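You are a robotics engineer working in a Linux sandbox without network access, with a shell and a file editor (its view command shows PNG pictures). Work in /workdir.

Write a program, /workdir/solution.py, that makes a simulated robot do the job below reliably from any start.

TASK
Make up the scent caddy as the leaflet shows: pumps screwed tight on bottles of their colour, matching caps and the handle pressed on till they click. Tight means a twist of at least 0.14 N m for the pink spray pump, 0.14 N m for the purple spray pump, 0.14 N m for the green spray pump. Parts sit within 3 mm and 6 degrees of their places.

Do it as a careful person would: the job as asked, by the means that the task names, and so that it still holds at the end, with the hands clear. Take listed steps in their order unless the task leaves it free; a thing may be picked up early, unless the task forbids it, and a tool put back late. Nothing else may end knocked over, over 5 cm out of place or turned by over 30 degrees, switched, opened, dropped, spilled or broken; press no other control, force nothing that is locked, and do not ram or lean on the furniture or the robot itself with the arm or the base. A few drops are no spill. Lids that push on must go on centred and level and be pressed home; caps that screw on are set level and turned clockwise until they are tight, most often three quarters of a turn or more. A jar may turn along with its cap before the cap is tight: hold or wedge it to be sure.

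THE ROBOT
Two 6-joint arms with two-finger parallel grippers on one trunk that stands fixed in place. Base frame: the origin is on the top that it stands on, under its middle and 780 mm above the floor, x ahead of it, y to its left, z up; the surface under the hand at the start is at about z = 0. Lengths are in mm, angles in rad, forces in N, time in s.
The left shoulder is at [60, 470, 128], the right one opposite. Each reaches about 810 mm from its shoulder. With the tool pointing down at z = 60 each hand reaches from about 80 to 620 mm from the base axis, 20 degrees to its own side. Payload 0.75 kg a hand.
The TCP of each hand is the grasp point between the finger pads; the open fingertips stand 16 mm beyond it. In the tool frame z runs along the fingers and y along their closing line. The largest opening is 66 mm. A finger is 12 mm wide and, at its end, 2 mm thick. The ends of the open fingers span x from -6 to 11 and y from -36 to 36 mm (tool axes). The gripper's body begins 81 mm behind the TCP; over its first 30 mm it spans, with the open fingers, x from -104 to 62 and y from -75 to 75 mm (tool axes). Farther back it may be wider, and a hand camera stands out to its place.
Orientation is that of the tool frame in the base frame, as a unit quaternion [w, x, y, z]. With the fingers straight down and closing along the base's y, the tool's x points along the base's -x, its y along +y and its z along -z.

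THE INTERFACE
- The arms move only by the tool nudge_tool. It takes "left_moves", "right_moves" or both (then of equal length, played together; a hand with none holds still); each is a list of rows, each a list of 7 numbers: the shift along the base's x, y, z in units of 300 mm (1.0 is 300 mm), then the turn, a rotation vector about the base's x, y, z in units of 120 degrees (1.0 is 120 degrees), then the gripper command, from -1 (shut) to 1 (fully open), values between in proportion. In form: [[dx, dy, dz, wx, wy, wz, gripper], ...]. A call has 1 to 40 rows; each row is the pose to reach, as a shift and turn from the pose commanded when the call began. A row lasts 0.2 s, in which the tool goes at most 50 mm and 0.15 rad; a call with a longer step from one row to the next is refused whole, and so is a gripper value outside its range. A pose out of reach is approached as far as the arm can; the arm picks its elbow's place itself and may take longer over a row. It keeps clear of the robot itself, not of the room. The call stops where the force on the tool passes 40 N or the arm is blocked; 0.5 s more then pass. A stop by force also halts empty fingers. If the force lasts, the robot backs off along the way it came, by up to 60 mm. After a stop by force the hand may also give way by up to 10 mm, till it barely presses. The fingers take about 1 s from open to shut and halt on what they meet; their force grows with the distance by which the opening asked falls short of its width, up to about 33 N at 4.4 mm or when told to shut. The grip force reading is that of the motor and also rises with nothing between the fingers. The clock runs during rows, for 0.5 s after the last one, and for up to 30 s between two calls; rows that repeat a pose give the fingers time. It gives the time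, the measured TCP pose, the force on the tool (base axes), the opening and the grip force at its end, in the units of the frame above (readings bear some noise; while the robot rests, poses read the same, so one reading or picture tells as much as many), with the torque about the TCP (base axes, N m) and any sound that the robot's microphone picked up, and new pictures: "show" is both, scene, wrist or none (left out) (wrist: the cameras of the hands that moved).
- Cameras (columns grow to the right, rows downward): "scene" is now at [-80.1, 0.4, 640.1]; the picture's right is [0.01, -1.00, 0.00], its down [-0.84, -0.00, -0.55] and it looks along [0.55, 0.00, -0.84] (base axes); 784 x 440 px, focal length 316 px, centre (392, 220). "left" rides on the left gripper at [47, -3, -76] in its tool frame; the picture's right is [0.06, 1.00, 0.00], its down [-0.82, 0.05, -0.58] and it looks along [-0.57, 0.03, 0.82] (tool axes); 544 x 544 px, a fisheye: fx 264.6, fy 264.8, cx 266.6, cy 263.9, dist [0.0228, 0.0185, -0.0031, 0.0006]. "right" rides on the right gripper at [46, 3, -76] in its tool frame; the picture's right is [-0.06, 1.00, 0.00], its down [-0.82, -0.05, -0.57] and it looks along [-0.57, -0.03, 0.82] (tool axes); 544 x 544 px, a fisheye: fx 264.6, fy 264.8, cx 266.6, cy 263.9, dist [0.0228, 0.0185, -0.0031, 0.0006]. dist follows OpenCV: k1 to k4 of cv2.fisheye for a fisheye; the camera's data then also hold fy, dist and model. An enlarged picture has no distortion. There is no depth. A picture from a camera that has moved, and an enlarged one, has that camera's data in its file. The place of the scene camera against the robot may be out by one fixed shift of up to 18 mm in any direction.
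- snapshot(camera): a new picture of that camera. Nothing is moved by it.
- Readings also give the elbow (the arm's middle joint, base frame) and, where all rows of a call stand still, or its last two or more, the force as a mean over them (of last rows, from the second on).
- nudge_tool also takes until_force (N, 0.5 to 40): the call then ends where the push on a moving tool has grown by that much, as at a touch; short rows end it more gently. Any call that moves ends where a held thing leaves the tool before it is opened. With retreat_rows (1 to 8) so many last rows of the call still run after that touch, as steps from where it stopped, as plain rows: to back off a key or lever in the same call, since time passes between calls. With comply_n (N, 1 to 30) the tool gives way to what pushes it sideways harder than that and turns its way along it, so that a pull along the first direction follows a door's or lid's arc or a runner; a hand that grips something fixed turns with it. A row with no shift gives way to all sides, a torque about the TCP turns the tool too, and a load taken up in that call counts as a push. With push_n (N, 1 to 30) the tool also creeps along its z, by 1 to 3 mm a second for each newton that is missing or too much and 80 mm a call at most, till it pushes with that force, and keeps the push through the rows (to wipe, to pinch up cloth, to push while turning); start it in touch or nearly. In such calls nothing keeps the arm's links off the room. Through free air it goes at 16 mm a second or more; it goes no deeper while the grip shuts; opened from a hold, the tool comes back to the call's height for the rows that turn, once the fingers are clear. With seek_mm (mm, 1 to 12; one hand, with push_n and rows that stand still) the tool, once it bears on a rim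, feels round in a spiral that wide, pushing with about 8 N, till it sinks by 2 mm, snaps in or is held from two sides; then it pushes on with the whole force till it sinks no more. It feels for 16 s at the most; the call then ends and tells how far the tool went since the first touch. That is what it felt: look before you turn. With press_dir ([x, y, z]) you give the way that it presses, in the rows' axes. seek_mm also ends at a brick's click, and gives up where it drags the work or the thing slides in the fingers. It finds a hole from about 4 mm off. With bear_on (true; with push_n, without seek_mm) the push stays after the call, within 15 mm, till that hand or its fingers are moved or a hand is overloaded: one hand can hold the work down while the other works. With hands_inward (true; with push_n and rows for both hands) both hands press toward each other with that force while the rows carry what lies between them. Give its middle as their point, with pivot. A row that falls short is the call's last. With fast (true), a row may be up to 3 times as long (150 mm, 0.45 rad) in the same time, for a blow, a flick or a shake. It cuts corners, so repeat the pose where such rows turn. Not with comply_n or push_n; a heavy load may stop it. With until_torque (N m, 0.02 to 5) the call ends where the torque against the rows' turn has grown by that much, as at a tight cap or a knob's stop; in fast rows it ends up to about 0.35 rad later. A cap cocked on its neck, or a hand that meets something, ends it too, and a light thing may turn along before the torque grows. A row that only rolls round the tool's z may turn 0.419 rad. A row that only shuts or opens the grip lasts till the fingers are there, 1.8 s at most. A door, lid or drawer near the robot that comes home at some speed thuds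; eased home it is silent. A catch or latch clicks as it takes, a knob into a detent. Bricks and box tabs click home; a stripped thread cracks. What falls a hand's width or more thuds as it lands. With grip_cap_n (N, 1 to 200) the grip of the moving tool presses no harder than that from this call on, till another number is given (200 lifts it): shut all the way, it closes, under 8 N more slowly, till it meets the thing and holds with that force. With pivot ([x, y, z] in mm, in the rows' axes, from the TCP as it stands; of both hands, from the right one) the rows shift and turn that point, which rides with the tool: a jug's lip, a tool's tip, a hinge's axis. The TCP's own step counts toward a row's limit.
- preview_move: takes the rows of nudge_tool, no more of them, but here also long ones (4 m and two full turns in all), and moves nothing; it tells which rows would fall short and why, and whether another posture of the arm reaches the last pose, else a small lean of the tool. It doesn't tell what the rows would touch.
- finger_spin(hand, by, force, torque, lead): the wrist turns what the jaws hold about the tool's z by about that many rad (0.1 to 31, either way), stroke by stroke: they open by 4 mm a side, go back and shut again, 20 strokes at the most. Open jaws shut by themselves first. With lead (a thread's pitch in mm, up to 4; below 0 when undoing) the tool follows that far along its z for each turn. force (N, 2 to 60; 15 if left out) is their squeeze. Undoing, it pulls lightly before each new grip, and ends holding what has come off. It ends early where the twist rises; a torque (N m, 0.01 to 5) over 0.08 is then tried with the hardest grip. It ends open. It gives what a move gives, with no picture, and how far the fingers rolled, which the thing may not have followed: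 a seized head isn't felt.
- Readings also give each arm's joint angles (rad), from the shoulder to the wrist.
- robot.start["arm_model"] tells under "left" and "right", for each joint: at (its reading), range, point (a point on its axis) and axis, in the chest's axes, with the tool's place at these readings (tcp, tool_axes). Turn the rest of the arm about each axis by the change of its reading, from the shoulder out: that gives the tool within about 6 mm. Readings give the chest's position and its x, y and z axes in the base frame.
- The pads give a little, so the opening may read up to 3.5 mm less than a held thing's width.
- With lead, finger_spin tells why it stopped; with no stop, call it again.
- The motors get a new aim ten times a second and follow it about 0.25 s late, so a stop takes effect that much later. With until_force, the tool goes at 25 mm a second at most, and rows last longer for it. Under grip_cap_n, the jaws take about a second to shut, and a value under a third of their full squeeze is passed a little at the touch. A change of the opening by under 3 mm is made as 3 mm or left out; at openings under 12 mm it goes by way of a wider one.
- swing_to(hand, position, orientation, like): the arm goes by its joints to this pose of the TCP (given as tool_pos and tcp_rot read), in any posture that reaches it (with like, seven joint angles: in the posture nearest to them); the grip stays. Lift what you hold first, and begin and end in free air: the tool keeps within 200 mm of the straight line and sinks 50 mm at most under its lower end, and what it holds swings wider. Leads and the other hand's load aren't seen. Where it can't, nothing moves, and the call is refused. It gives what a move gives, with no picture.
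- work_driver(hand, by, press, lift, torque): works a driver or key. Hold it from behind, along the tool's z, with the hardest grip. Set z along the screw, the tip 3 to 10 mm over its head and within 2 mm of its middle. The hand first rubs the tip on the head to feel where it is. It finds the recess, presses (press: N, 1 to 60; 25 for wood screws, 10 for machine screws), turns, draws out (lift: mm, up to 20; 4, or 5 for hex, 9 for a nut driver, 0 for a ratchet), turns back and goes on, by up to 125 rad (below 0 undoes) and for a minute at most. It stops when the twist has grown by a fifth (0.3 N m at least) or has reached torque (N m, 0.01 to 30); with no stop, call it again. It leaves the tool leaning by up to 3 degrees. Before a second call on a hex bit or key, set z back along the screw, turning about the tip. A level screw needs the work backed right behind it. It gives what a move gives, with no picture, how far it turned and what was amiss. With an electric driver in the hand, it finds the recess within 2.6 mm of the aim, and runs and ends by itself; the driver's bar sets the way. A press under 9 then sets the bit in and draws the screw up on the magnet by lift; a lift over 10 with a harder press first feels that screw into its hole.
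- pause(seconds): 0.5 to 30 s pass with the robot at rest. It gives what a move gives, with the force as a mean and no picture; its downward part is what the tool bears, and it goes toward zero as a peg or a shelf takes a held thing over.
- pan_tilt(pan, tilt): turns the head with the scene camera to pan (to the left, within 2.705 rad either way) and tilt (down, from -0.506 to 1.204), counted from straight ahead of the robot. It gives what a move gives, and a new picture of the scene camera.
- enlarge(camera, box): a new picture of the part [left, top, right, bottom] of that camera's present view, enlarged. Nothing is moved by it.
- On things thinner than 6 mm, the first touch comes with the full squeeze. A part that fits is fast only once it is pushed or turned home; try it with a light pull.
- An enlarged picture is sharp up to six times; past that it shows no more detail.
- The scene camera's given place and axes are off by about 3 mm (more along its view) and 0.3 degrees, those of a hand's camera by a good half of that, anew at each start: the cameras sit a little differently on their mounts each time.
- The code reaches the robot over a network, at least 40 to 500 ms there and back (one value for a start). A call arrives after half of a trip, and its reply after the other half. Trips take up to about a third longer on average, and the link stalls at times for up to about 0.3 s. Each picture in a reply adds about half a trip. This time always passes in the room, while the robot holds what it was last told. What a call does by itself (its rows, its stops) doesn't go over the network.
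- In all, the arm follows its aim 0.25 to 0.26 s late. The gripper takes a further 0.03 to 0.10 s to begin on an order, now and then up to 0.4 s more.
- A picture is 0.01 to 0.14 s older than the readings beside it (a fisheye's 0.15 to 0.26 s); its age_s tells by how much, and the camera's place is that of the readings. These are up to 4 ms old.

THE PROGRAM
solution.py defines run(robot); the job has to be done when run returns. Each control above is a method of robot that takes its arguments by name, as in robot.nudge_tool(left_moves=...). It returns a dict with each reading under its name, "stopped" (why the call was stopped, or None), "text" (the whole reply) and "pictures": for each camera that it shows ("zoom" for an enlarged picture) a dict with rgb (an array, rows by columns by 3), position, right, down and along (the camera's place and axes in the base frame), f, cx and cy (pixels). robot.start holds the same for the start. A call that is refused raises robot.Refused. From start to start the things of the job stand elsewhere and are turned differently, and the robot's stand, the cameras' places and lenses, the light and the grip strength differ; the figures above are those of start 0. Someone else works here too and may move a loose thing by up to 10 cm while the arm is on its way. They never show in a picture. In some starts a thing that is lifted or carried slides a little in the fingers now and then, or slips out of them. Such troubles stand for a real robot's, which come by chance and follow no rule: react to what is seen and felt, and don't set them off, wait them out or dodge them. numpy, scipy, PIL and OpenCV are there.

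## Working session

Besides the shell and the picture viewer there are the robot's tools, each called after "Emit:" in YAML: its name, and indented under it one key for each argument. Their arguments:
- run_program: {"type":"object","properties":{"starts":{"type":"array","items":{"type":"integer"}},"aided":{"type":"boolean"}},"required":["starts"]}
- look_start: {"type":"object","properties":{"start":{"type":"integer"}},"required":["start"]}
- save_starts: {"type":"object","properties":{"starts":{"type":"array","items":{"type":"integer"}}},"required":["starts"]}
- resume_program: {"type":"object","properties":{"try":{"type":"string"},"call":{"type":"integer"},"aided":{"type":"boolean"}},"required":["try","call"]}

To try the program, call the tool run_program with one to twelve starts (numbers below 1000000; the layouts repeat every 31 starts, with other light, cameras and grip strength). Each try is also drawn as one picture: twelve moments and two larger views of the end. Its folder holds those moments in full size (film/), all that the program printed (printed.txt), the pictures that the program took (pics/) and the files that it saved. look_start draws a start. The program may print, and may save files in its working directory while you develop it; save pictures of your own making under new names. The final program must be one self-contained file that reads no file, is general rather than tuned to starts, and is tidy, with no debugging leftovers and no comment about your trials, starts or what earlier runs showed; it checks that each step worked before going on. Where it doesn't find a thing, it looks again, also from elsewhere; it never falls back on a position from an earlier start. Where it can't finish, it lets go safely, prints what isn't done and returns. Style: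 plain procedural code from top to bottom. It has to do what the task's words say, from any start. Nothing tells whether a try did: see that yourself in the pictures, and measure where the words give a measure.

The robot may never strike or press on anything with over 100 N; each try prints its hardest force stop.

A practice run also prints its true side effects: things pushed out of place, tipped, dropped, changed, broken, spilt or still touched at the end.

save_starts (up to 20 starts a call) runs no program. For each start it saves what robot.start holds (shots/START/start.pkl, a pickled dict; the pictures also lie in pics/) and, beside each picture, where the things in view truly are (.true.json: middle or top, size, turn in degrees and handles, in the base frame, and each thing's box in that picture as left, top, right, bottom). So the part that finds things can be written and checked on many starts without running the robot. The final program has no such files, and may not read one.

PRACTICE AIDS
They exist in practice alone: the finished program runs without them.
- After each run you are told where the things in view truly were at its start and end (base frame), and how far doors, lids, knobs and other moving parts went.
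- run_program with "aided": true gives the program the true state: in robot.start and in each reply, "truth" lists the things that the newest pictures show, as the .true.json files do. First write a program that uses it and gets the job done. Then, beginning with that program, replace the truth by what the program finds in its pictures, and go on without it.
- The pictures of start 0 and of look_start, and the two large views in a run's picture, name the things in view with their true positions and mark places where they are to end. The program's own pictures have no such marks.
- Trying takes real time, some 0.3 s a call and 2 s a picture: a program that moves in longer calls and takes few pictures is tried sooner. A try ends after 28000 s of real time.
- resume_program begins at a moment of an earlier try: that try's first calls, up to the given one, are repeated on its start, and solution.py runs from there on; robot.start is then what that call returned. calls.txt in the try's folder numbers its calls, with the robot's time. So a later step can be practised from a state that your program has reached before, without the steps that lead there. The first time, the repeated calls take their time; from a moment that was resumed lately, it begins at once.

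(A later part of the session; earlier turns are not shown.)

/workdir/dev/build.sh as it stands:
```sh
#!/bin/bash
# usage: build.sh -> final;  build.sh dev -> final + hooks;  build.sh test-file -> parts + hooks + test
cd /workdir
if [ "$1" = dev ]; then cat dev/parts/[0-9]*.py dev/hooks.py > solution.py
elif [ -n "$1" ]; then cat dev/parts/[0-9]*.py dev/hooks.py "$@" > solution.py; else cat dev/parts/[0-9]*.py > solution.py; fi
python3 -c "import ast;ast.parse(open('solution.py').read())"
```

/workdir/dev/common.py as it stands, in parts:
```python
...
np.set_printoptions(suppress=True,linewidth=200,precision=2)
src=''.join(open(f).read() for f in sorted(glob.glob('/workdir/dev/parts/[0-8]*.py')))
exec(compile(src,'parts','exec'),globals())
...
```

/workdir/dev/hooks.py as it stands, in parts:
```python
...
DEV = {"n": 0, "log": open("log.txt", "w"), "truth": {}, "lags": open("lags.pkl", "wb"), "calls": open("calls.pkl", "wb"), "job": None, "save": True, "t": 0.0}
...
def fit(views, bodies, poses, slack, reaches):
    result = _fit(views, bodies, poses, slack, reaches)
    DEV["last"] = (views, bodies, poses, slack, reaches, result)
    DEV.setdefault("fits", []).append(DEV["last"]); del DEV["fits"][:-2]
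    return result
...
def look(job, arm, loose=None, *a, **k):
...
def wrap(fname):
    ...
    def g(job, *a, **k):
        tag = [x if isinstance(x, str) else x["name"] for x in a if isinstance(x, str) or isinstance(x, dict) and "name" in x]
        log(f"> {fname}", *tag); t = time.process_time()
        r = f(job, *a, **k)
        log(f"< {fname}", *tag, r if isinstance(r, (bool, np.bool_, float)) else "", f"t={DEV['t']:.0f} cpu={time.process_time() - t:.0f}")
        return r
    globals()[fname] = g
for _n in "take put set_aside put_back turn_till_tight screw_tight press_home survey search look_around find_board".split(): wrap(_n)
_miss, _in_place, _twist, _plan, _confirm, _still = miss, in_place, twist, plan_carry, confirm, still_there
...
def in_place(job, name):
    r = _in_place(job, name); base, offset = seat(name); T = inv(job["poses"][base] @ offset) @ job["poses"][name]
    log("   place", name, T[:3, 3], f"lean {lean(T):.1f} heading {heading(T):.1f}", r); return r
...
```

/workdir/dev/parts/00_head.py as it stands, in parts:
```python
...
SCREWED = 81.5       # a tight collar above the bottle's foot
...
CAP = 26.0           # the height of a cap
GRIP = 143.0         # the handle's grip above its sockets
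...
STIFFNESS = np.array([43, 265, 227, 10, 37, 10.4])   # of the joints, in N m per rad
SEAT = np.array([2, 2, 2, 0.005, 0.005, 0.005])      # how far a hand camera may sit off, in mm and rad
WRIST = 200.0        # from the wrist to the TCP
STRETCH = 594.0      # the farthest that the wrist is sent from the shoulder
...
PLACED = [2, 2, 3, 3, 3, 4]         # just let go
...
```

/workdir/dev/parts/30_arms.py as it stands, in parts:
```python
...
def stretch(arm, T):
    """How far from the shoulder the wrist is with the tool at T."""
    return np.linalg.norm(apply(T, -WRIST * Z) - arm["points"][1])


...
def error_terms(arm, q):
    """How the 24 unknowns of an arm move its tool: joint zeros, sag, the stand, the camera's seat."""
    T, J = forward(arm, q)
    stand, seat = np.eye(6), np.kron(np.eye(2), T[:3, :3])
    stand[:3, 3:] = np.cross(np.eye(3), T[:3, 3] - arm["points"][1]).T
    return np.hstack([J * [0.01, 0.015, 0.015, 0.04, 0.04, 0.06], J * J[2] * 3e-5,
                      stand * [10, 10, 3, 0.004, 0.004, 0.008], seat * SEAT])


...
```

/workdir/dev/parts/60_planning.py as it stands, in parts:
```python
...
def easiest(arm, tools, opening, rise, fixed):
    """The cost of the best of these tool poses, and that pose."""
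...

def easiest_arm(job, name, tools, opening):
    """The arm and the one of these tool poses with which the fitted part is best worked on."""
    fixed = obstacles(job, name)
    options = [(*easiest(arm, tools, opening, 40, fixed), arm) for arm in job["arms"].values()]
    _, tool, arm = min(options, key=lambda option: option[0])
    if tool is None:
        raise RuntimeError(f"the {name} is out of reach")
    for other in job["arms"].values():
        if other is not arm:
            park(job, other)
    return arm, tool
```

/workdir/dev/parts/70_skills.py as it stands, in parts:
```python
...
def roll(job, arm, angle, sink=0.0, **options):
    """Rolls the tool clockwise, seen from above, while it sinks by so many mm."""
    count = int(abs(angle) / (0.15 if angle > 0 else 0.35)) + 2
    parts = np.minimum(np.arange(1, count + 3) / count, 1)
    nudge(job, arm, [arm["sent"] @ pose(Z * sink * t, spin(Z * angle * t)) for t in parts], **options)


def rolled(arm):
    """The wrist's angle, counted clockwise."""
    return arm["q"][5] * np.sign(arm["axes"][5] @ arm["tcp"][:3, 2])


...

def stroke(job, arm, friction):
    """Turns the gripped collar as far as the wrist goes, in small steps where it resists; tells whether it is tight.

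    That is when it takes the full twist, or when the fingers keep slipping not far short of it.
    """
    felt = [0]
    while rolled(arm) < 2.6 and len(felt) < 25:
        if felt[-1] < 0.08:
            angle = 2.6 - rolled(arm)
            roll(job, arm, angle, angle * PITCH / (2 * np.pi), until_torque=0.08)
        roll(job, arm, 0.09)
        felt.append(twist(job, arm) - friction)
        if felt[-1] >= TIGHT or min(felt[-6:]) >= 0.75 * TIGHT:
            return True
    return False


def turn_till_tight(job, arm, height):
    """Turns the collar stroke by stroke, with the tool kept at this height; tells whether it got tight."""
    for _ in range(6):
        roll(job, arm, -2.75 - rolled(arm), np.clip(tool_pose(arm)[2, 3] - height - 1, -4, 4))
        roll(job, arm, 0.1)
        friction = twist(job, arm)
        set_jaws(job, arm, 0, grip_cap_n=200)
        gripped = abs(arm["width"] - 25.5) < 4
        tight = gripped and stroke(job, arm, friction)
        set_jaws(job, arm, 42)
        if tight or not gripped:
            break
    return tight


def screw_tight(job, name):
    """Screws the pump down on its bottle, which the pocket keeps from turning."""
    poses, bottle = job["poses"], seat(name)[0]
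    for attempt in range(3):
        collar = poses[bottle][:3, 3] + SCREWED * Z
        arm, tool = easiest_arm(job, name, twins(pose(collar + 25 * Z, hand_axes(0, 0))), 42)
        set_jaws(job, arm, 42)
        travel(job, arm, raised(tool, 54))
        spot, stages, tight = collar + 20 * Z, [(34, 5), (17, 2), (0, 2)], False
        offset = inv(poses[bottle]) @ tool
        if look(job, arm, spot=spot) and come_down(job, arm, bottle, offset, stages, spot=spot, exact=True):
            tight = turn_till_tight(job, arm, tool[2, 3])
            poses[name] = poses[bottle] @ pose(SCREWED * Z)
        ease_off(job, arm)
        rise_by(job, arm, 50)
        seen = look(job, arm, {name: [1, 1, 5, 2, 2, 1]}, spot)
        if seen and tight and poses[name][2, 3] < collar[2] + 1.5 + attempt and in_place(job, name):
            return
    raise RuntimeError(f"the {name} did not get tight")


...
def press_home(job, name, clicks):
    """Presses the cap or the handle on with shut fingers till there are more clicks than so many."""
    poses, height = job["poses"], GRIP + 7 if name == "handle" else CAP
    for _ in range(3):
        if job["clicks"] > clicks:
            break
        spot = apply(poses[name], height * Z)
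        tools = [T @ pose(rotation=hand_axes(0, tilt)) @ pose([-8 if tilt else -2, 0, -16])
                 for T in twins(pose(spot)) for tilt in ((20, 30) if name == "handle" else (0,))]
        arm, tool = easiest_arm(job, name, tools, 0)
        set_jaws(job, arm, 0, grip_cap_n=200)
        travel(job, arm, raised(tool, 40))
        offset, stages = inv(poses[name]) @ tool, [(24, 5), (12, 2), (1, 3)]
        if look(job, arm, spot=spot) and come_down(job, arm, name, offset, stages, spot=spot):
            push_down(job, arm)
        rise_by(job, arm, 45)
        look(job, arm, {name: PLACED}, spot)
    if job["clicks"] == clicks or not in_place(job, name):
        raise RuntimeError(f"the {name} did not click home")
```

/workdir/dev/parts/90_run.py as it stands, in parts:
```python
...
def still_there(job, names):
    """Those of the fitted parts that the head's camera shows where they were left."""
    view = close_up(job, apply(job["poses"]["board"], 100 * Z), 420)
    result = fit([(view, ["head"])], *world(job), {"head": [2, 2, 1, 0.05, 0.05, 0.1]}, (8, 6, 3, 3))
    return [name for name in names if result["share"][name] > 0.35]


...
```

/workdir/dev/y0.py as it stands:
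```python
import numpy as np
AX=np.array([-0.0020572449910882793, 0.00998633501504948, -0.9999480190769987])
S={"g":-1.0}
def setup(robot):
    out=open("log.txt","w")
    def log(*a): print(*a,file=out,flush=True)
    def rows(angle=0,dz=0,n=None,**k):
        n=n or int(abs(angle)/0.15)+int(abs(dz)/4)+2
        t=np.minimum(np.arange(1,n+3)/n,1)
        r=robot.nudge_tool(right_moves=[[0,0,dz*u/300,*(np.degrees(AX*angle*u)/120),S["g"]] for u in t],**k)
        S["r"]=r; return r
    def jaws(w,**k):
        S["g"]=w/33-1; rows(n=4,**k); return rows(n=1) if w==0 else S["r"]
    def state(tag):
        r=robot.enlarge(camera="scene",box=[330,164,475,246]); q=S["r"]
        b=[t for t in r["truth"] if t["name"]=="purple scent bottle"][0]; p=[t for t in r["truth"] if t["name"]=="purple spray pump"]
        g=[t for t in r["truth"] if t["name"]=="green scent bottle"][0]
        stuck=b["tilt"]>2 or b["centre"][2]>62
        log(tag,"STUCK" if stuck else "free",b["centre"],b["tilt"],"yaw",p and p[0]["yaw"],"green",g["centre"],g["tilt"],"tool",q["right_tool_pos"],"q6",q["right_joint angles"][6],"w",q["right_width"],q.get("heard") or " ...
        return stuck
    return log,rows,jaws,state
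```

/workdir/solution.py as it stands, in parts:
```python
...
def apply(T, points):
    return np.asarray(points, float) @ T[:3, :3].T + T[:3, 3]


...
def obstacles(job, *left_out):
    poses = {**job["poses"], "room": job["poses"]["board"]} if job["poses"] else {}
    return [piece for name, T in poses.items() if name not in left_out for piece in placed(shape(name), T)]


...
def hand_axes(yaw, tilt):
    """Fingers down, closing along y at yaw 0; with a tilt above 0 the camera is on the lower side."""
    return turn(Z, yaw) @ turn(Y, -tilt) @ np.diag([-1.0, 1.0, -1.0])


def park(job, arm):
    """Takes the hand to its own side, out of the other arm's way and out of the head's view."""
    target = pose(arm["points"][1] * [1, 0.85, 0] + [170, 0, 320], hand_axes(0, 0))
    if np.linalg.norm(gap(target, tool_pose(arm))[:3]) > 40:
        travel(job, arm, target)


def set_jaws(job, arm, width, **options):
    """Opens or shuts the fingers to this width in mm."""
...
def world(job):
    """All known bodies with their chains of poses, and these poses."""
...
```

```bash
cd /workdir && python3 - <<'EOF'
def sub(p,*pairs):
    p='/workdir/dev/'+p; s=open(p).read()
    for a,b in zip(pairs[::2],pairs[1::2]):
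        assert s.count(a)==1,(p,a,s.count(a)); s=s.replace(a,b)
    open(p,'w').write(s)
open('/workdir/dev/ed.py','w').write('''def sub(p,*pairs):
    p='/workdir/dev/'+p; s=open(p).read()
    for a,b in zip(pairs[::2],pairs[1::2]):
        assert s.count(a)==1,(p,a,s.count(a)); s=s.replace(a,b)
    open(p,'w').write(s)
''')
sub('parts/00_head.py','''SEAT = np.array([2, 2, 2, 0.005, 0.005, 0.005])      # how far a hand camera may sit off, in mm and rad
''','''STAND = np.array([10, 10, 3, 0.004, 0.004, 0.008])   # how far an arm may stand off, as seen from the head
SEAT = np.array([2, 2, 2, 0.005, 0.005, 0.005])      # how far a hand camera may sit off; both in mm and rad
''')
sub('parts/30_arms.py','stand * [10, 10, 3, 0.004, 0.004, 0.008], seat','stand * STAND, seat',
'''    return np.linalg.norm(apply(T, -WRIST * Z) - arm["points"][1])
''','''    return np.linalg.norm(apply(T, -WRIST * Z) - arm["points"][1] - arm["errors"][12:15] * STAND[:3])
''','''[0.01, 0.015, 0.015, 0.04, 0.04, 0.06], J * J[2] * 3e-5,
                      stand''','''[0.01, 0.015, 0.015, 0.04, 0.04, 0.06], J * J[2] * 3e-5, stand''')
s=open('/workdir/dev/parts/60_planning.py').read()
s=s[:s.index('def easiest_arm')]+'''def easiest_arm(job, name, spot, holds, opening):
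    """The arm and the tool's pose for work on a fitted part, by the first of these poses round the spot that suits."""
    fixed = obstacles(job, name)
    for hold in holds:
        tools = [T @ hold for T in twins(pose(spot))]
        options = [(*easiest(arm, tools, opening, 30, fixed), arm) for arm in job["arms"].values()]
        _, tool, arm = min(options, key=lambda option: option[0])
        if tool is not None:
            park(job, job["arms"]["left" if arm["name"] == "right" else "right"])
            return arm, tool
    raise RuntimeError(f"the {name} is out of reach")
'''
open('/workdir/dev/parts/60_planning.py','w').write(s)
sub('parts/70_skills.py','''def turn_till_tight(''','''def shake_off(job, arm):
    """Opens the fingers round the collar and rolls back on the way, as they may cling to its ribs."""
    set_jaws(job, arm, 31)
    roll(job, arm, max(-0.35, -3 - rolled(arm)))
    set_jaws(job, arm, 42)


def turn_till_tight(''','''stroke(job, arm, friction)
        set_jaws(job, arm, 42)
''','''stroke(job, arm, friction)
        shake_off(job, arm)
''','''easiest_arm(job, name, twins(pose(collar + 25 * Z, hand_axes(0, 0))), 42)''','''easiest_arm(job, name, collar, [pose(25 * Z, hand_axes(0, 0))], 42)''',
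'''            poses[name] = poses[bottle] @ pose(SCREWED * Z)
''','''            poses[name] = poses[bottle] @ pose(SCREWED * Z)
            for _ in range(3):
                if look(job, arm, {bottle: PLACED}, spot) and in_place(job, bottle):
                    break
                shake_off(job, arm)
''','''        seen = look(job, arm, {name: [1, 1, 5, 2, 2, 1]}, spot)
        if seen and tight and poses[name][2, 3] < collar[2] + 1.5 + attempt and in_place(job, name):
            return
''','''        seen = look(job, arm, {bottle: PLACED, name: PLACED}, spot) and in_place(job, bottle) and in_place(job, name)
        if seen and tight and poses[name][2, 3] - poses[bottle][2, 3] < SCREWED + 1.5 + attempt:
            return
''','''        tools = [T @ pose(rotation=hand_axes(0, tilt)) @ pose([-8 if tilt else -2, 0, -16])
                 for T in twins(pose(spot)) for tilt in ((20, 30) if name == "handle" else (0,))]
        arm, tool = easiest_arm(job, name, tools, 0)
''','''        arm, tool = easiest_arm(job, name, spot, holds, 0)
''','''    poses, height = job["poses"], GRIP + 7 if name == "handle" else CAP
''','''    poses, (height, tilts) = job["poses"], (GRIP + 7, (30, 20, 40)) if name == "handle" else (CAP, (0, 10, 20))
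    holds = [pose(rotation=hand_axes(0, tilt)) @ pose([-8 if tilt else -2, 0, -16]) for tilt in tilts]
''')
sub('parts/90_run.py','''    result = fit([(view, ["head"])], *world(job), {"head": [2, 2, 1, 0.05, 0.05, 0.1]}, (8, 6, 3, 3))
    return [name for name in names if result["share"][name] > 0.35]
''','''    slack = {"head": [2, 2, 1, 0.05, 0.05, 0.1], **{name: [1, 1, 1, 1, 1, 2] for name in names}}
    result = fit([(view, ["head"])], *world(job), slack, (8, 6, 3, 3))
    return [name for name in names if result["share"][name] > 0.45 or result["points"][name] < 20]
''')
sub('hooks.py','''        log(f"> {fname}", *tag); t = time.process_time()
''','''        log(f"> {fname}", *tag); t = time.process_time()
        if fname in ("survey", "screw_tight", "press_home", "put"):
            state = {**{k: v for k, v in job.items() if k not in ("robot", "scene", "arms")},
                     "arms": {s: {k: v for k, v in arm.items() if k != "picture"} for s, arm in job["arms"].items()}}
            with open("states.pkl", "ab") as file: pickle.dump((DEV["n"], fname, tag, state), file)
''')
EOF
grep -h -A3 "> press_home handle" runs/02[12]*/log.txt | cut -c1-160
cat > dev/y1.py <<'EOF'
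def run(robot):
    log,rows,jaws,state=setup(robot)
    def off(tag):
        for k in range(4):
            jaws(31); rows(-0.35,n=3); jaws(42)
            if not state(tag+" again"*k): return
        raise SystemExit
    try:
        off("first")
        rng=np.random.default_rng(1)
        for i in range(40):
            rows(rng.uniform(-1,0.6)-S["r"]["right_joint angles"][6], np.clip(119-S["r"]["right_tool_pos"][2],-2,2))
            w=jaws(0,grip_cap_n=200)["right_width"]
            r=rows(rng.uniform(0.15,0.6))
            off(f"{i} w {w} {r['right_width']} M {r['right_moment'][2]} {r.get('heard') or ''}")
    except SystemExit: pass
    print("\n"*3000)
EOF
cat dev/y0.py dev/y1.py > solution.py
```

```text
[886] > press_home handle
[887] t=1197 nudge_tool left [-105.5  423.7   69.9   24.7   26.5   88.3]  -> [228.8 398.9 322.7] F [ 3.8 -2.3  4. ] w 38.0 
[888] t=1198 nudge_tool right [ 0.  0.  0.  0.  0. -0.] {'grip_cap_n': 200} -> [ 226.7 -398.5  323.3] F [2.7 2.9 3.5] w 0.0 
[889] t=1202 nudge_tool right [103.3 379.8 -69.1  15.6 -28.3  58.1]  -> [329.4 -24.  244.4] F [-4.9 -7.6 -4. ] w 0.0 
--
[817] > press_home handle
[818] t=1104 nudge_tool left [ 0.  0.  0.  0.  0. -0.] {'grip_cap_n': 200} -> [337.6  26.  239.2] F [-6.3  8.8 -5.1] w 0.0 
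[819] t=1106 nudge_tool left [-6.9  5.4  7.2 -7.8 -0.9 31.4]  -> [334.3  28.6 246.4] F [ 5.7 -8.   2.6] w 0.0 
[821]   fit 0 left:[-0.4  0.1 -0.7  0.1 -0.1 -0. ] head:[ 0.  -0.3 -0.8  0.  -0.   0. ] board=0.93/433
--
[833] > press_home handle
[834] t=1263 nudge_tool left [-111.1  433.5   67.2   21.2   25.6   88.3]  -> [227.4 397.7 317.6] F [ 2.7 -1.6  2.8] w 37.8 
[835] t=1265 nudge_tool right [0. 0. 0. 0. 0. 0.] {'grip_cap_n': 200} -> [ 229.2 -402.1  327.8] F [3.3 1.5 3.8] w 0.0 
[836] t=1269 nudge_tool right [117.2 383.4 -81.4  15.9 -24.9  62.2]  -> [342.5 -25.5 244.1] F [-4.5 -7.7 -4.2] w 0.0 
```

Emit:
resume_program:
  try: "022_start1"
  call: 472
  aided: true

```text
start 1: the program ran to its end; ended at 1188 s after 324 calls; force stops 0; side effects: none; picture: runs/025_start1/film.png
truly, at the start (base frame, mm): pink scent bottle middle [305.0, 225.0, 57.0], turned -90.0 degrees; purple scent bottle middle [305.0, 150.0, 57.0], turned -90.0 degrees; green scent bottle middle [305.0, 300.0, 57.0], turned -90.0 degrees; pink spray pump middle [385.0, -327.0, 71.0], turned -90.0 degrees; purple spray pump middle [385.0, -265.0, 71.0], turned -90.0 degrees; green spray pump middle [385.0, -203.0, 71.0], turned -90.0 degrees; pink dust cap middle [236.0, -419.0, 12.0], turned 2.0 degrees; purple dust cap middle [315.0, -389.0, 22.0], turned 129.0 degrees; green dust cap middle [290.0, -203.0, 22.0], turned -90.0 degrees; grey carrying handle middle [420.0, 225.0, 84.0], turned -90.0 degrees; white bottle holder middle [335.0, -20.0, 31.0], turned -90.0 degrees; scent sprayer board middle [345.0, -20.0, 43.0], turned -90.0 degrees; leaflet middle [630.0, 150.0, 133.0], turned -90.0 degrees; spray head middle [624.0, -415.0, 111.0], turned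 152.0 degrees; bunch of keys middle [207.0, -444.0, 4.0], turned -90.0 degrees; heat dial middle [674.0, -214.0, 101.0], turned to 0.0 degrees (shut 0.0, open 270.0)
truly, at the end (base frame, mm): pink scent bottle middle [336.0, 42.0, 61.0], turned -91.0 degrees; purple scent bottle middle [336.0, -20.0, 61.0], turned -90.0 degrees; green scent bottle middle [335.0, -82.0, 61.0], turned -90.0 degrees; pink spray pump middle [336.0, 42.0, 80.0], turned -99.0 degrees; purple spray pump middle [336.0, -20.0, 80.0], turned -105.0 degrees; green spray pump middle [385.0, -203.0, 71.0], turned -90.0 degrees; pink dust cap middle [236.0, -419.0, 12.0], turned 2.0 degrees; purple dust cap middle [315.0, -389.0, 22.0], turned 129.0 degrees; green dust cap middle [290.0, -203.0, 22.0], turned -90.0 degrees; grey carrying handle middle [420.0, 225.0, 84.0], turned -90.0 degrees; white bottle holder middle [335.0, -20.0, 31.0], turned -90.0 degrees; scent sprayer board middle [345.0, -20.0, 43.0], turned -90.0 degrees; leaflet middle [630.0, 150.0, 133.0], turned -90.0 degrees; heat dial middle [674.0, -214.0, 101.0], turned to 0.0 degrees (shut 0.0, open 270.0); red iron middle [692.0, -171.0, 129.0], turned 150.0 degrees
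truly, parts that move: heat dial turns from 0 (shut) to 270 (open) degrees: 0 at the start, 0 to 0 on the way, 0 at the end
```

```bash
cd /workdir && cat runs/025_start1/log.txt | sed 's/\.0\([],]\)/\1/g; s/green.*tool//; s/\[[0-9.]*, [-0-9.]*,//g; s/q6.*w [0-9.]*//' | cut -c1-100
```

```text
first free  61] 0 yaw -105.0   119.9]  
0 w 25.9 25.6 M 0.36  free  61] 0 yaw -108.0   117.8]  
1 w 25.6 25.9 M 0.51  free  61] 0 yaw -107.0   120.5]  
2 w 25.6 25.9 M 0.33  free  61] 0 yaw -107.0   118.8]  
3 w 24.8 25.2 M 0.1  free  61] 0 yaw -105.0   117]  
4 w 25.9 25.6 M 0.28  free  61] 0 yaw -104.0   120.3]  
5 w 25.6 25.6 M 0.45  free  61] 0 yaw -107.0   118.9]  
6 w 25.6 24.8 M 0.51  free  61] 0 yaw -105.0   120.5]  
7 w 25.6 25.2 M 0.22  free  61] 0 yaw -108.0   118.4]  
8 w 25.6 25.2 M 0.37  free  61] 0 yaw -107.0   118.7]  
9 w 25.2 25.6 M 0.41  free  61] 0 yaw -107.0   118.9]  
10 w 24.1 24.5 M 0.45  free  61] 0 yaw -107.0   113.7]  
11 w 25.9 20.5 M 0.08  free  61] 0 yaw -105.0   116.9]  
12 w 25.6 23.4 M 0.1  free  61] 0 yaw -105.0   121.3]  
13 w 25.9 25.6 M 0.45  free  61] 0 yaw -107.0   118]  
14 w 25.6 25.9 M 0.41  free  61] 0 yaw -107.0   121]  
15 w 25.9 25.6 M 0.24  free  61] 0 yaw -108.0   118.4]  
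16 w 25.6 25.6 M 0.53  free  61] 0 yaw -108.0   118.8]  
17 w 25.6 25.6 M 0.49  free  61] 0 yaw -108.0   118.5]  
18 w 25.9 25.6 M 0.44  free  61] 0 yaw -107.0   122.4]  
19 w 25.9 25.9 M 0.38  free  61] 0 yaw -108.0   117.4]  
20 w 25.6 24.8 M 0.22  free  61] 0 yaw -106.0   118.9]  
21 w 25.6 25.6 M 0.55  free  61] 0 yaw -105.0   117.7]  
22 w 25.6 24.8 M 0.43  free  61] 0 yaw -107.0   119.5]  
23 w 25.9 25.6 M 0.39  free  61] 0 yaw -108.0   120.1]  
24 w 25.6 25.6 M 0.5  free  61] 0 yaw -108.0   120.3]  
25 w 25.2 25.2 M 0.15  free  61] 0 yaw -106.0   116.7]  
26 w 25.6 25.6 M 0.31  free  61] 0 yaw -105.0   120]  
27 w 25.6 25.2 M 0.32  free  61] 0 yaw -107.0   121.6]  
28 w 24.8 23.8 M 0.28  free  61] 0 yaw -106.0   113.4]  
29 w 24.8 23.8 M 0.29  free  61] 0 yaw -106.0   113.9]  
30 w 25.6 25.6 M 0.39  free  61] 0 yaw -107.0   120.7]  
31 w 24.8 24.8 M 0.5  free  61] 0 yaw -106.0   115.1]  
32 w 24.5 24.1 M 0.21  free  61] 0 yaw -107.0   117.5]  
33 w 25.6 25.6 M 0.49  free  61] 0 yaw -107.0   121.9]  
34 w 24.5 24.1 M 0.66  free  61] 0 yaw -105.0   117.3]  
35 w 25.6 25.6 M 0.37  free  61] 0 yaw -107.0   121.8]  
36 w 25.9 25.9 M 0.29  free  61] 0 yaw -108.0   116.1]  
37 w 25.6 25.6 M 0.38  free  61] 0 yaw -106.0   119.1]  
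38 w 25.6 24.1 M 0.56  free  61] 0 yaw -105.0   119.7]  
39 w 25.6 24.5 M 0.8  free  61] 0 yaw -105.0   118.7]  
```

```bash
cd /workdir; dev/build.sh dev
```

```text
(no output)
```

Emit:
run_program:
  starts: [36,77,110,146,182]
  aided: true

```text
start 36: the program ran to its end; ended at 1325 s after 895 calls; force stops 0; side effects: none; picture: runs/026_start36/film.png
truly, at the start (base frame, mm): pink scent bottle middle [305.0, 225.0, 57.0], turned -90.0 degrees; purple scent bottle middle [305.0, 150.0, 57.0], turned -90.0 degrees; green scent bottle middle [305.0, 300.0, 57.0], turned -90.0 degrees; pink spray pump middle [385.0, -327.0, 71.0], turned -90.0 degrees; purple spray pump middle [385.0, -265.0, 71.0], turned -90.0 degrees; green spray pump middle [385.0, -203.0, 71.0], turned -90.0 degrees; pink dust cap middle [315.0, -408.0, 12.0], turned 3.0 degrees; purple dust cap middle [290.0, -265.0, 22.0], turned -90.0 degrees; green dust cap middle [290.0, -203.0, 22.0], turned -90.0 degrees; grey carrying handle middle [420.0, 225.0, 84.0], turned -90.0 degrees; white bottle holder middle [335.0, -20.0, 31.0], turned -90.0 degrees; scent sprayer board middle [345.0, -20.0, 43.0], turned -90.0 degrees; leaflet middle [630.0, 150.0, 133.0], turned -90.0 degrees; spray head middle [624.0, -415.0, 111.0], turned 152.0 degrees; bunch of keys middle [208.0, -444.0, 4.0], turned -90.0 degrees; right brass key middle [231.0, -481.0, 2.0], turned to -60.0 degrees (shut -60.0, open 60.0)
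truly, at the end (base frame, mm): pink scent bottle middle [335.0, 41.0, 61.0], turned -90.0 degrees; purple scent bottle middle [335.0, -20.0, 61.0], turned -90.0 degrees; green scent bottle middle [335.0, -83.0, 61.0], turned -90.0 degrees; pink spray pump middle [335.0, 41.0, 80.0], turned -99.0 degrees; purple spray pump middle [335.0, -20.0, 80.0], turned -100.0 degrees; green spray pump middle [335.0, -83.0, 80.0], turned -118.0 degrees; pink dust cap middle [335.0, 41.0, 125.0], turned -100.0 degrees; purple dust cap middle [335.0, -20.0, 125.0], turned -164.0 degrees; green dust cap middle [335.0, -83.0, 125.0], turned -72.0 degrees; grey carrying handle middle [335.0, -21.0, 114.0], turned -90.0 degrees; bunch of keys middle [208.0, -444.0, 4.0], turned -90.0 degrees; left brass key middle [200.0, -468.0, 2.0], turned to -60.0 degrees (shut -60.0, open 60.0); right brass key middle [231.0, -481.0, 2.0], turned to -60.0 degrees (shut -60.0, open 60.0); folded blue jersey middle [405.0, -648.0, 93.0], turned -91.0 degrees; folded brown cloth middle [427.0, -675.0, 119.0], its own corners [[293.0, -564.0, 117.0], [295.0, -570.0, 119.0], [299.0, -571.0, 121.0], [306.0, -567.0, 122.0]], 27% lying open; folded teal batik headscarf middle [429.0, -684.0, 126.0], its own corners [[309.0, -580.0, 125.0], [310.0, -586.0, 126.0], [314.0, -586.0, 128.0], [320.0, -583.0, 129.0]], 27% lying open
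truly, parts that move: right brass key turns from -60 (shut) to 60 (open) degrees: -60 at the start, -60 to -60 on the way, -60 at the end; left brass key turns from -60 (shut) to 60 (open) degrees: -60 at the start, -60 to -60 on the way, -60 at the end; heat dial turns from 0 (shut) to 270 (open) degrees: 0 at the start, 0 to 0 on the way, 0 at the end; spray trigger turns from 0 (shut) to 20 (open) degrees: -0 at the start, -0 to -0 on the way, -0 at the end

start 77: the program ran to its end; ended at 1668 s after 871 calls; force stops 0; side effects: none; picture: runs/026_start77/film.png
truly, at the start (base frame, mm): pink scent bottle middle [305.0, 225.0, 57.0], turned -90.0 degrees; purple scent bottle middle [305.0, 150.0, 57.0], turned -90.0 degrees; green scent bottle middle [305.0, 300.0, 57.0], turned -90.0 degrees; pink spray pump middle [385.0, -327.0, 71.0], turned -90.0 degrees; purple spray pump middle [385.0, -265.0, 71.0], turned -90.0 degrees; green spray pump middle [385.0, -203.0, 71.0], turned -90.0 degrees; pink dust cap middle [240.0, -418.0, 12.0], turned 7.0 degrees; purple dust cap middle [353.0, -383.0, 22.0], turned 66.0 degrees; green dust cap middle [290.0, -203.0, 22.0], turned -90.0 degrees; grey carrying handle middle [420.0, 225.0, 84.0], turned -90.0 degrees; white bottle holder middle [335.0, -20.0, 31.0], turned -90.0 degrees; scent sprayer board middle [345.0, -20.0, 43.0], turned -90.0 degrees; leaflet middle [630.0, 150.0, 133.0], turned -90.0 degrees; bunch of keys middle [207.0, -444.0, 4.0], turned -90.0 degrees; left brass key middle [200.0, -468.0, 2.0], turned to -60.0 degrees (shut -60.0, open 60.0); right brass key middle [231.0, -481.0, 2.0], turned to -60.0 degrees (shut -60.0, open 60.0)
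truly, at the end (base frame, mm): pink scent bottle middle [336.0, 42.0, 61.0], turned -90.0 degrees; purple scent bottle middle [336.0, -21.0, 61.0], turned -90.0 degrees; green scent bottle middle [336.0, -83.0, 61.0], turned -90.0 degrees; pink spray pump middle [336.0, 42.0, 80.0], turned -107.0 degrees; purple spray pump middle [336.0, -21.0, 80.0], turned -102.0 degrees; green spray pump middle [336.0, -83.0, 80.0], turned -120.0 degrees; pink dust cap middle [336.0, 42.0, 125.0], turned 153.0 degrees; purple dust cap middle [336.0, -21.0, 125.0], turned 119.0 degrees; green dust cap middle [336.0, -83.0, 125.0], turned -73.0 degrees; grey carrying handle middle [336.0, -21.0, 114.0], turned -90.0 degrees; bunch of keys middle [207.0, -444.0, 4.0], turned -90.0 degrees; left brass key middle [200.0, -468.0, 2.0], turned to -60.0 degrees (shut -60.0, open 60.0); right brass key middle [231.0, -481.0, 2.0], turned to -60.0 degrees (shut -60.0, open 60.0); folded blue jersey middle [405.0, -648.0, 93.0], turned -91.0 degrees; folded brown cloth middle [427.0, -675.0, 119.0], its own corners [[293.0, -564.0, 117.0], [295.0, -570.0, 119.0], [299.0, -571.0, 121.0], [306.0, -567.0, 122.0]], 27% lying open; folded teal batik headscarf middle [429.0, -684.0, 126.0], its own corners [[308.0, -580.0, 125.0], [309.0, -586.0, 126.0], [314.0, -586.0, 128.0], [320.0, -583.0, 129.0]], 27% lying open
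truly, parts that move: left brass key turns from -60 (shut) to 60 (open) degrees: -60 at the start, -60 to -60 on the way, -60 at the end; right brass key turns from -60 (shut) to 60 (open) degrees: -60 at the start, -60 to -60 on the way, -60 at the end; heat dial turns from 0 (shut) to 270 (open) degrees: 0 at the start, 0 to 0 on the way, 0 at the end; spray trigger turns from 0 (shut) to 20 (open) degrees: -0 at the start, -0 to -0 on the way, -0 at the end

start 110: the program ran to its end; ended at 1230 s after 738 calls; force stops 0; side effects: none; picture: runs/026_start110/film.png
truly, at the start (base frame, mm): pink scent bottle middle [305.0, 225.0, 57.0], turned -90.0 degrees; purple scent bottle middle [305.0, 150.0, 57.0], turned -90.0 degrees; green scent bottle middle [305.0, 300.0, 57.0], turned -90.0 degrees; pink spray pump middle [385.0, -327.0, 71.0], turned -90.0 degrees; purple spray pump middle [385.0, -265.0, 71.0], turned -90.0 degrees; green spray pump middle [385.0, -203.0, 71.0], turned -90.0 degrees; pink dust cap middle [236.0, -412.0, 12.0], turned 3.0 degrees; purple dust cap middle [358.0, -438.0, 13.0], turned 153.0 degrees; green dust cap middle [290.0, -203.0, 22.0], turned -90.0 degrees; grey carrying handle middle [420.0, 225.0, 84.0], turned -90.0 degrees; white bottle holder middle [335.0, -20.0, 31.0], turned -90.0 degrees; scent sprayer board middle [345.0, -20.0, 43.0], turned -90.0 degrees; leaflet middle [630.0, 150.0, 133.0], turned -90.0 degrees; bunch of keys middle [207.0, -444.0, 4.0], turned -90.0 degrees; left brass key middle [200.0, -468.0, 2.0], turned to -60.0 degrees (shut -60.0, open 60.0); right brass key middle [231.0, -481.0, 2.0], turned to -60.0 degrees (shut -60.0, open 60.0)
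truly, at the end (base frame, mm): pink scent bottle middle [335.0, 42.0, 61.0], turned -90.0 degrees; purple scent bottle middle [335.0, -21.0, 61.0], turned -93.0 degrees; green scent bottle middle [335.0, -83.0, 61.0], turned -92.0 degrees; pink spray pump middle [335.0, 42.0, 80.0], turned -106.0 degrees; purple spray pump middle [335.0, -21.0, 80.0], turned -104.0 degrees; green spray pump middle [335.0, -83.0, 80.0], turned -106.0 degrees; pink dust cap middle [241.0, -191.0, 21.0], turned -120.0 degrees; purple dust cap middle [358.0, -438.0, 13.0], turned 153.0 degrees; green dust cap middle [290.0, -203.0, 22.0], turned -90.0 degrees; grey carrying handle middle [420.0, 225.0, 84.0], turned -90.0 degrees; bunch of keys middle [207.0, -444.0, 4.0], turned -90.0 degrees; left brass key middle [200.0, -468.0, 2.0], turned to -60.0 degrees (shut -60.0, open 60.0); right brass key middle [231.0, -481.0, 2.0], turned to -60.0 degrees (shut -60.0, open 60.0); folded blue jersey middle [405.0, -648.0, 93.0], turned -91.0 degrees; folded brown cloth middle [427.0, -675.0, 119.0], its own corners [[293.0, -564.0, 117.0], [295.0, -570.0, 119.0], [299.0, -571.0, 121.0], [306.0, -567.0, 122.0]], 27% lying open; folded teal batik headscarf middle [429.0, -684.0, 126.0], its own corners [[308.0, -580.0, 125.0], [309.0, -586.0, 126.0], [314.0, -586.0, 128.0], [320.0, -583.0, 129.0]], 27% lying open
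truly, parts that move: left brass key turns from -60 (shut) to 60 (open) degrees: -60 at the start, -60 to -60 on the way, -60 at the end; right brass key turns from -60 (shut) to 60 (open) degrees: -60 at the start, -60 to -60 on the way, -60 at the end; heat dial turns from 0 (shut) to 270 (open) degrees: 0 at the start, 0 to 0 on the way, 0 at the end; spray trigger turns from 0 (shut) to 20 (open) degrees: -0 at the start, -0 to -0 on the way, -0 at the end

start 146: the program ran to its end; ended at 1280 s after 901 calls; force stops 0; side effects: none; picture: runs/026_start146/film.png
truly, at the start (base frame, mm): pink scent bottle middle [305.0, 225.0, 57.0], turned -90.0 degrees; purple scent bottle middle [305.0, 150.0, 57.0], turned -90.0 degrees; green scent bottle middle [305.0, 300.0, 57.0], turned -90.0 degrees; pink spray pump middle [385.0, -327.0, 71.0], turned -90.0 degrees; purple spray pump middle [385.0, -265.0, 71.0], turned -90.0 degrees; green spray pump middle [385.0, -203.0, 71.0], turned -90.0 degrees; pink dust cap middle [344.0, -412.0, 12.0], turned -1.0 degrees; purple dust cap middle [290.0, -265.0, 22.0], turned -90.0 degrees; green dust cap middle [290.0, -203.0, 22.0], turned -90.0 degrees; grey carrying handle middle [420.0, 225.0, 84.0], turned -90.0 degrees; white bottle holder middle [335.0, -20.0, 31.0], turned -90.0 degrees; scent sprayer board middle [345.0, -20.0, 43.0], turned -90.0 degrees; bunch of keys middle [207.0, -444.0, 4.0], turned -90.0 degrees; heat dial middle [674.0, -214.0, 101.0], turned to 0.0 degrees (shut 0.0, open 270.0); left brass key middle [200.0, -468.0, 2.0], turned to -60.0 degrees (shut -60.0, open 60.0); right brass key middle [231.0, -481.0, 2.0], turned to -60.0 degrees (shut -60.0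, open 60.0)
truly, at the end (base frame, mm): pink scent bottle middle [334.0, 42.0, 61.0], turned -90.0 degrees; purple scent bottle middle [336.0, -21.0, 61.0], turned -90.0 degrees; green scent bottle middle [335.0, -83.0, 61.0], turned -90.0 degrees; pink spray pump middle [334.0, 42.0, 80.0], turned -106.0 degrees; purple spray pump middle [336.0, -21.0, 80.0], turned -103.0 degrees; green spray pump middle [335.0, -83.0, 80.0], turned -100.0 degrees; pink dust cap middle [334.0, 42.0, 125.0], turned 172.0 degrees; purple dust cap middle [336.0, -21.0, 125.0], turned 15.0 degrees; green dust cap middle [335.0, -83.0, 125.0], turned -93.0 degrees; grey carrying handle middle [335.0, -21.0, 114.0], turned -90.0 degrees; bunch of keys middle [207.0, -444.0, 4.0], turned -90.0 degrees; left brass key middle [200.0, -468.0, 2.0], turned to -60.0 degrees (shut -60.0, open 60.0); right brass key middle [231.0, -481.0, 2.0], turned to -60.0 degrees (shut -60.0, open 60.0); folded blue jersey middle [405.0, -648.0, 93.0], turned -91.0 degrees; folded brown cloth middle [427.0, -675.0, 119.0], its own corners [[293.0, -564.0, 117.0], [295.0, -570.0, 119.0], [299.0, -571.0, 121.0], [306.0, -567.0, 122.0]], 27% lying open; folded teal batik headscarf middle [429.0, -684.0, 126.0], its own corners [[308.0, -580.0, 125.0], [309.0, -586.0, 126.0], [314.0, -586.0, 128.0], [320.0, -583.0, 129.0]], 27% lying open
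truly, parts that move: heat dial turns from 0 (shut) to 270 (open) degrees: 0 at the start, 0 to 0 on the way, 0 at the end; left brass key turns from -60 (shut) to 60 (open) degrees: -60 at the start, -60 to -60 on the way, -60 at the end; right brass key turns from -60 (shut) to 60 (open) degrees: -60 at the start, -60 to -60 on the way, -60 at the end; spray trigger turns from 0 (shut) to 20 (open) degrees: -0 at the start, -0 to -0 on the way, -0 at the end

start 182: the program ran to its end; ended at 1517 s after 952 calls; force stops 0; side effects: none; picture: runs/026_start182/film.png
truly, at the start (base frame, mm): pink scent bottle middle [305.0, 275.0, 57.0], turned -90.0 degrees; purple scent bottle middle [305.0, 200.0, 57.0], turned -90.0 degrees; green scent bottle middle [305.0, 350.0, 57.0], turned -90.0 degrees; pink spray pump middle [385.0, -277.0, 71.0], turned -90.0 degrees; purple spray pump middle [385.0, -215.0, 71.0], turned -90.0 degrees; green spray pump middle [385.0, -153.0, 71.0], turned -90.0 degrees; pink dust cap middle [317.0, -337.0, 22.0], turned -174.0 degrees; purple dust cap middle [290.0, -215.0, 22.0], turned -90.0 degrees; green dust cap middle [290.0, -153.0, 22.0], turned -90.0 degrees; grey carrying handle middle [420.0, 275.0, 84.0], turned -90.0 degrees; white bottle holder middle [335.0, 30.0, 31.0], turned -90.0 degrees; scent sprayer board middle [345.0, 30.0, 43.0], turned -90.0 degrees; leaflet middle [630.0, 200.0, 133.0], turned -90.0 degrees; spray head middle [624.0, -365.0, 111.0], turned 152.0 degrees; heat dial middle [674.0, -164.0, 101.0], turned to 0.0 degrees (shut 0.0, open 270.0); bunch of keys middle [207.0, -394.0, 4.0], turned -90.0 degrees
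truly, at the end (base frame, mm): pink scent bottle middle [335.0, 93.0, 61.0], turned -90.0 degrees; purple scent bottle middle [335.0, 31.0, 61.0], turned -90.0 degrees; green scent bottle middle [335.0, -32.0, 61.0], turned -90.0 degrees; pink spray pump middle [335.0, 93.0, 80.0], turned -9.0 degrees; purple spray pump middle [335.0, 31.0, 80.0], turned -98.0 degrees; green spray pump middle [335.0, -32.0, 80.0], turned -101.0 degrees; pink dust cap middle [335.0, 93.0, 125.0], turned -45.0 degrees; purple dust cap middle [335.0, 31.0, 125.0], turned -10.0 degrees; green dust cap middle [335.0, -32.0, 125.0], turned -11.0 degrees; grey carrying handle middle [335.0, 31.0, 114.0], turned -90.0 degrees; bunch of keys middle [207.0, -394.0, 4.0], turned -90.0 degrees; right brass key middle [231.0, -431.0, 2.0], turned to -60.0 degrees (shut -60.0, open 60.0); left brass key middle [200.0, -418.0, 2.0], turned to -60.0 degrees (shut -60.0, open 60.0); folded blue jersey middle [405.0, -598.0, 93.0], turned -91.0 degrees; folded brown cloth middle [427.0, -625.0, 119.0], its own corners [[293.0, -514.0, 117.0], [295.0, -520.0, 119.0], [299.0, -521.0, 121.0], [306.0, -517.0, 122.0]], 27% lying open; folded teal batik headscarf middle [429.0, -634.0, 126.0], its own corners [[308.0, -530.0, 125.0], [309.0, -536.0, 126.0], [314.0, -536.0, 128.0], [320.0, -533.0, 129.0]], 27% lying open
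truly, parts that move: heat dial turns from 0 (shut) to 270 (open) degrees: 0 at the start, 0 to 0 on the way, 0 at the end; right brass key turns from -60 (shut) to 60 (open) degrees: -60 at the start, -60 to -60 on the way, -60 at the end; left brass key turns from -60 (shut) to 60 (open) degrees: -60 at the start, -60 to -60 on the way, -60 at the end; spray trigger turns from 0 (shut) to 20 (open) degrees: -0 at the start, -0 to -0 on the way, -0 at the end
```

```bash
cd /workdir; dev/sm 026
```

```text
== 026_start110
[597] UNSEEN ['pink cap']
[598] < take pink cap False t=943 cpu=1
[609] UNSEEN ['pink cap']
[610] < take pink cap False t=970 cpu=1
[625] UNSEEN ['pink cap']
[625] > put_back right
[631] < take pink cap False t=1010 cpu=2
[642] UNSEEN ['pink cap']
[643] < take pink cap False t=1036 cpu=1
[654] UNSEEN ['pink cap']
[655] < take pink cap False t=1062 cpu=1
[664] UNSEEN ['pink cap']
[665] < take pink cap False t=1087 cpu=1
[676] UNSEEN ['pink cap']
[677] < take pink cap False t=1114 cpu=1
[688] UNSEEN ['pink cap']
[689] < take pink cap False t=1140 cpu=1
[700] UNSEEN ['pink cap']
[701] < take pink cap False t=1166 cpu=1
[734] PRINT Stopped: the pink cap would not go into its place
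[738] PRINT Not done: pink cap, purple cap, green cap, handle
takes 16 puts 7 retries 1 twist [0.23, 0.26, 0.42] snapF [] other [] final 0.86 calls [738]
== 026_start146
[901] PRINT The caddy is made up.
takes 11 puts 11 retries 12 twist [0.24, 0.38, 0.24] snapF [19, 3, 12, 18] other [] final 0.92 calls [901]
== 026_start182
[455] < turn_till_tight left False t=704 cpu=0
[952] PRINT The caddy is made up.
takes 10 puts 10 retries 4 twist [0.23, 0.17, 0.24, 0.26] snapF [17, 17, 15, 15] other [] final 0.67 calls [952]
== 026_start36
[709] UNSEEN ['purple cap']
[710] < take purple cap False t=1069 cpu=1
[713] > search purple cap
[895] PRINT The caddy is made up.
takes 12 puts 11 retries 1 twist [0.25, 0.36, 0.49] snapF [12, 13, 12, 31] other [] final 0.6 calls [895]
== 026_start77
[871] PRINT The caddy is made up.
takes 11 puts 11 retries 1 twist [0.26, 0.27, 0.41] snapF [19, 14, 14, 17] other [] final 0.75 calls [871]
```

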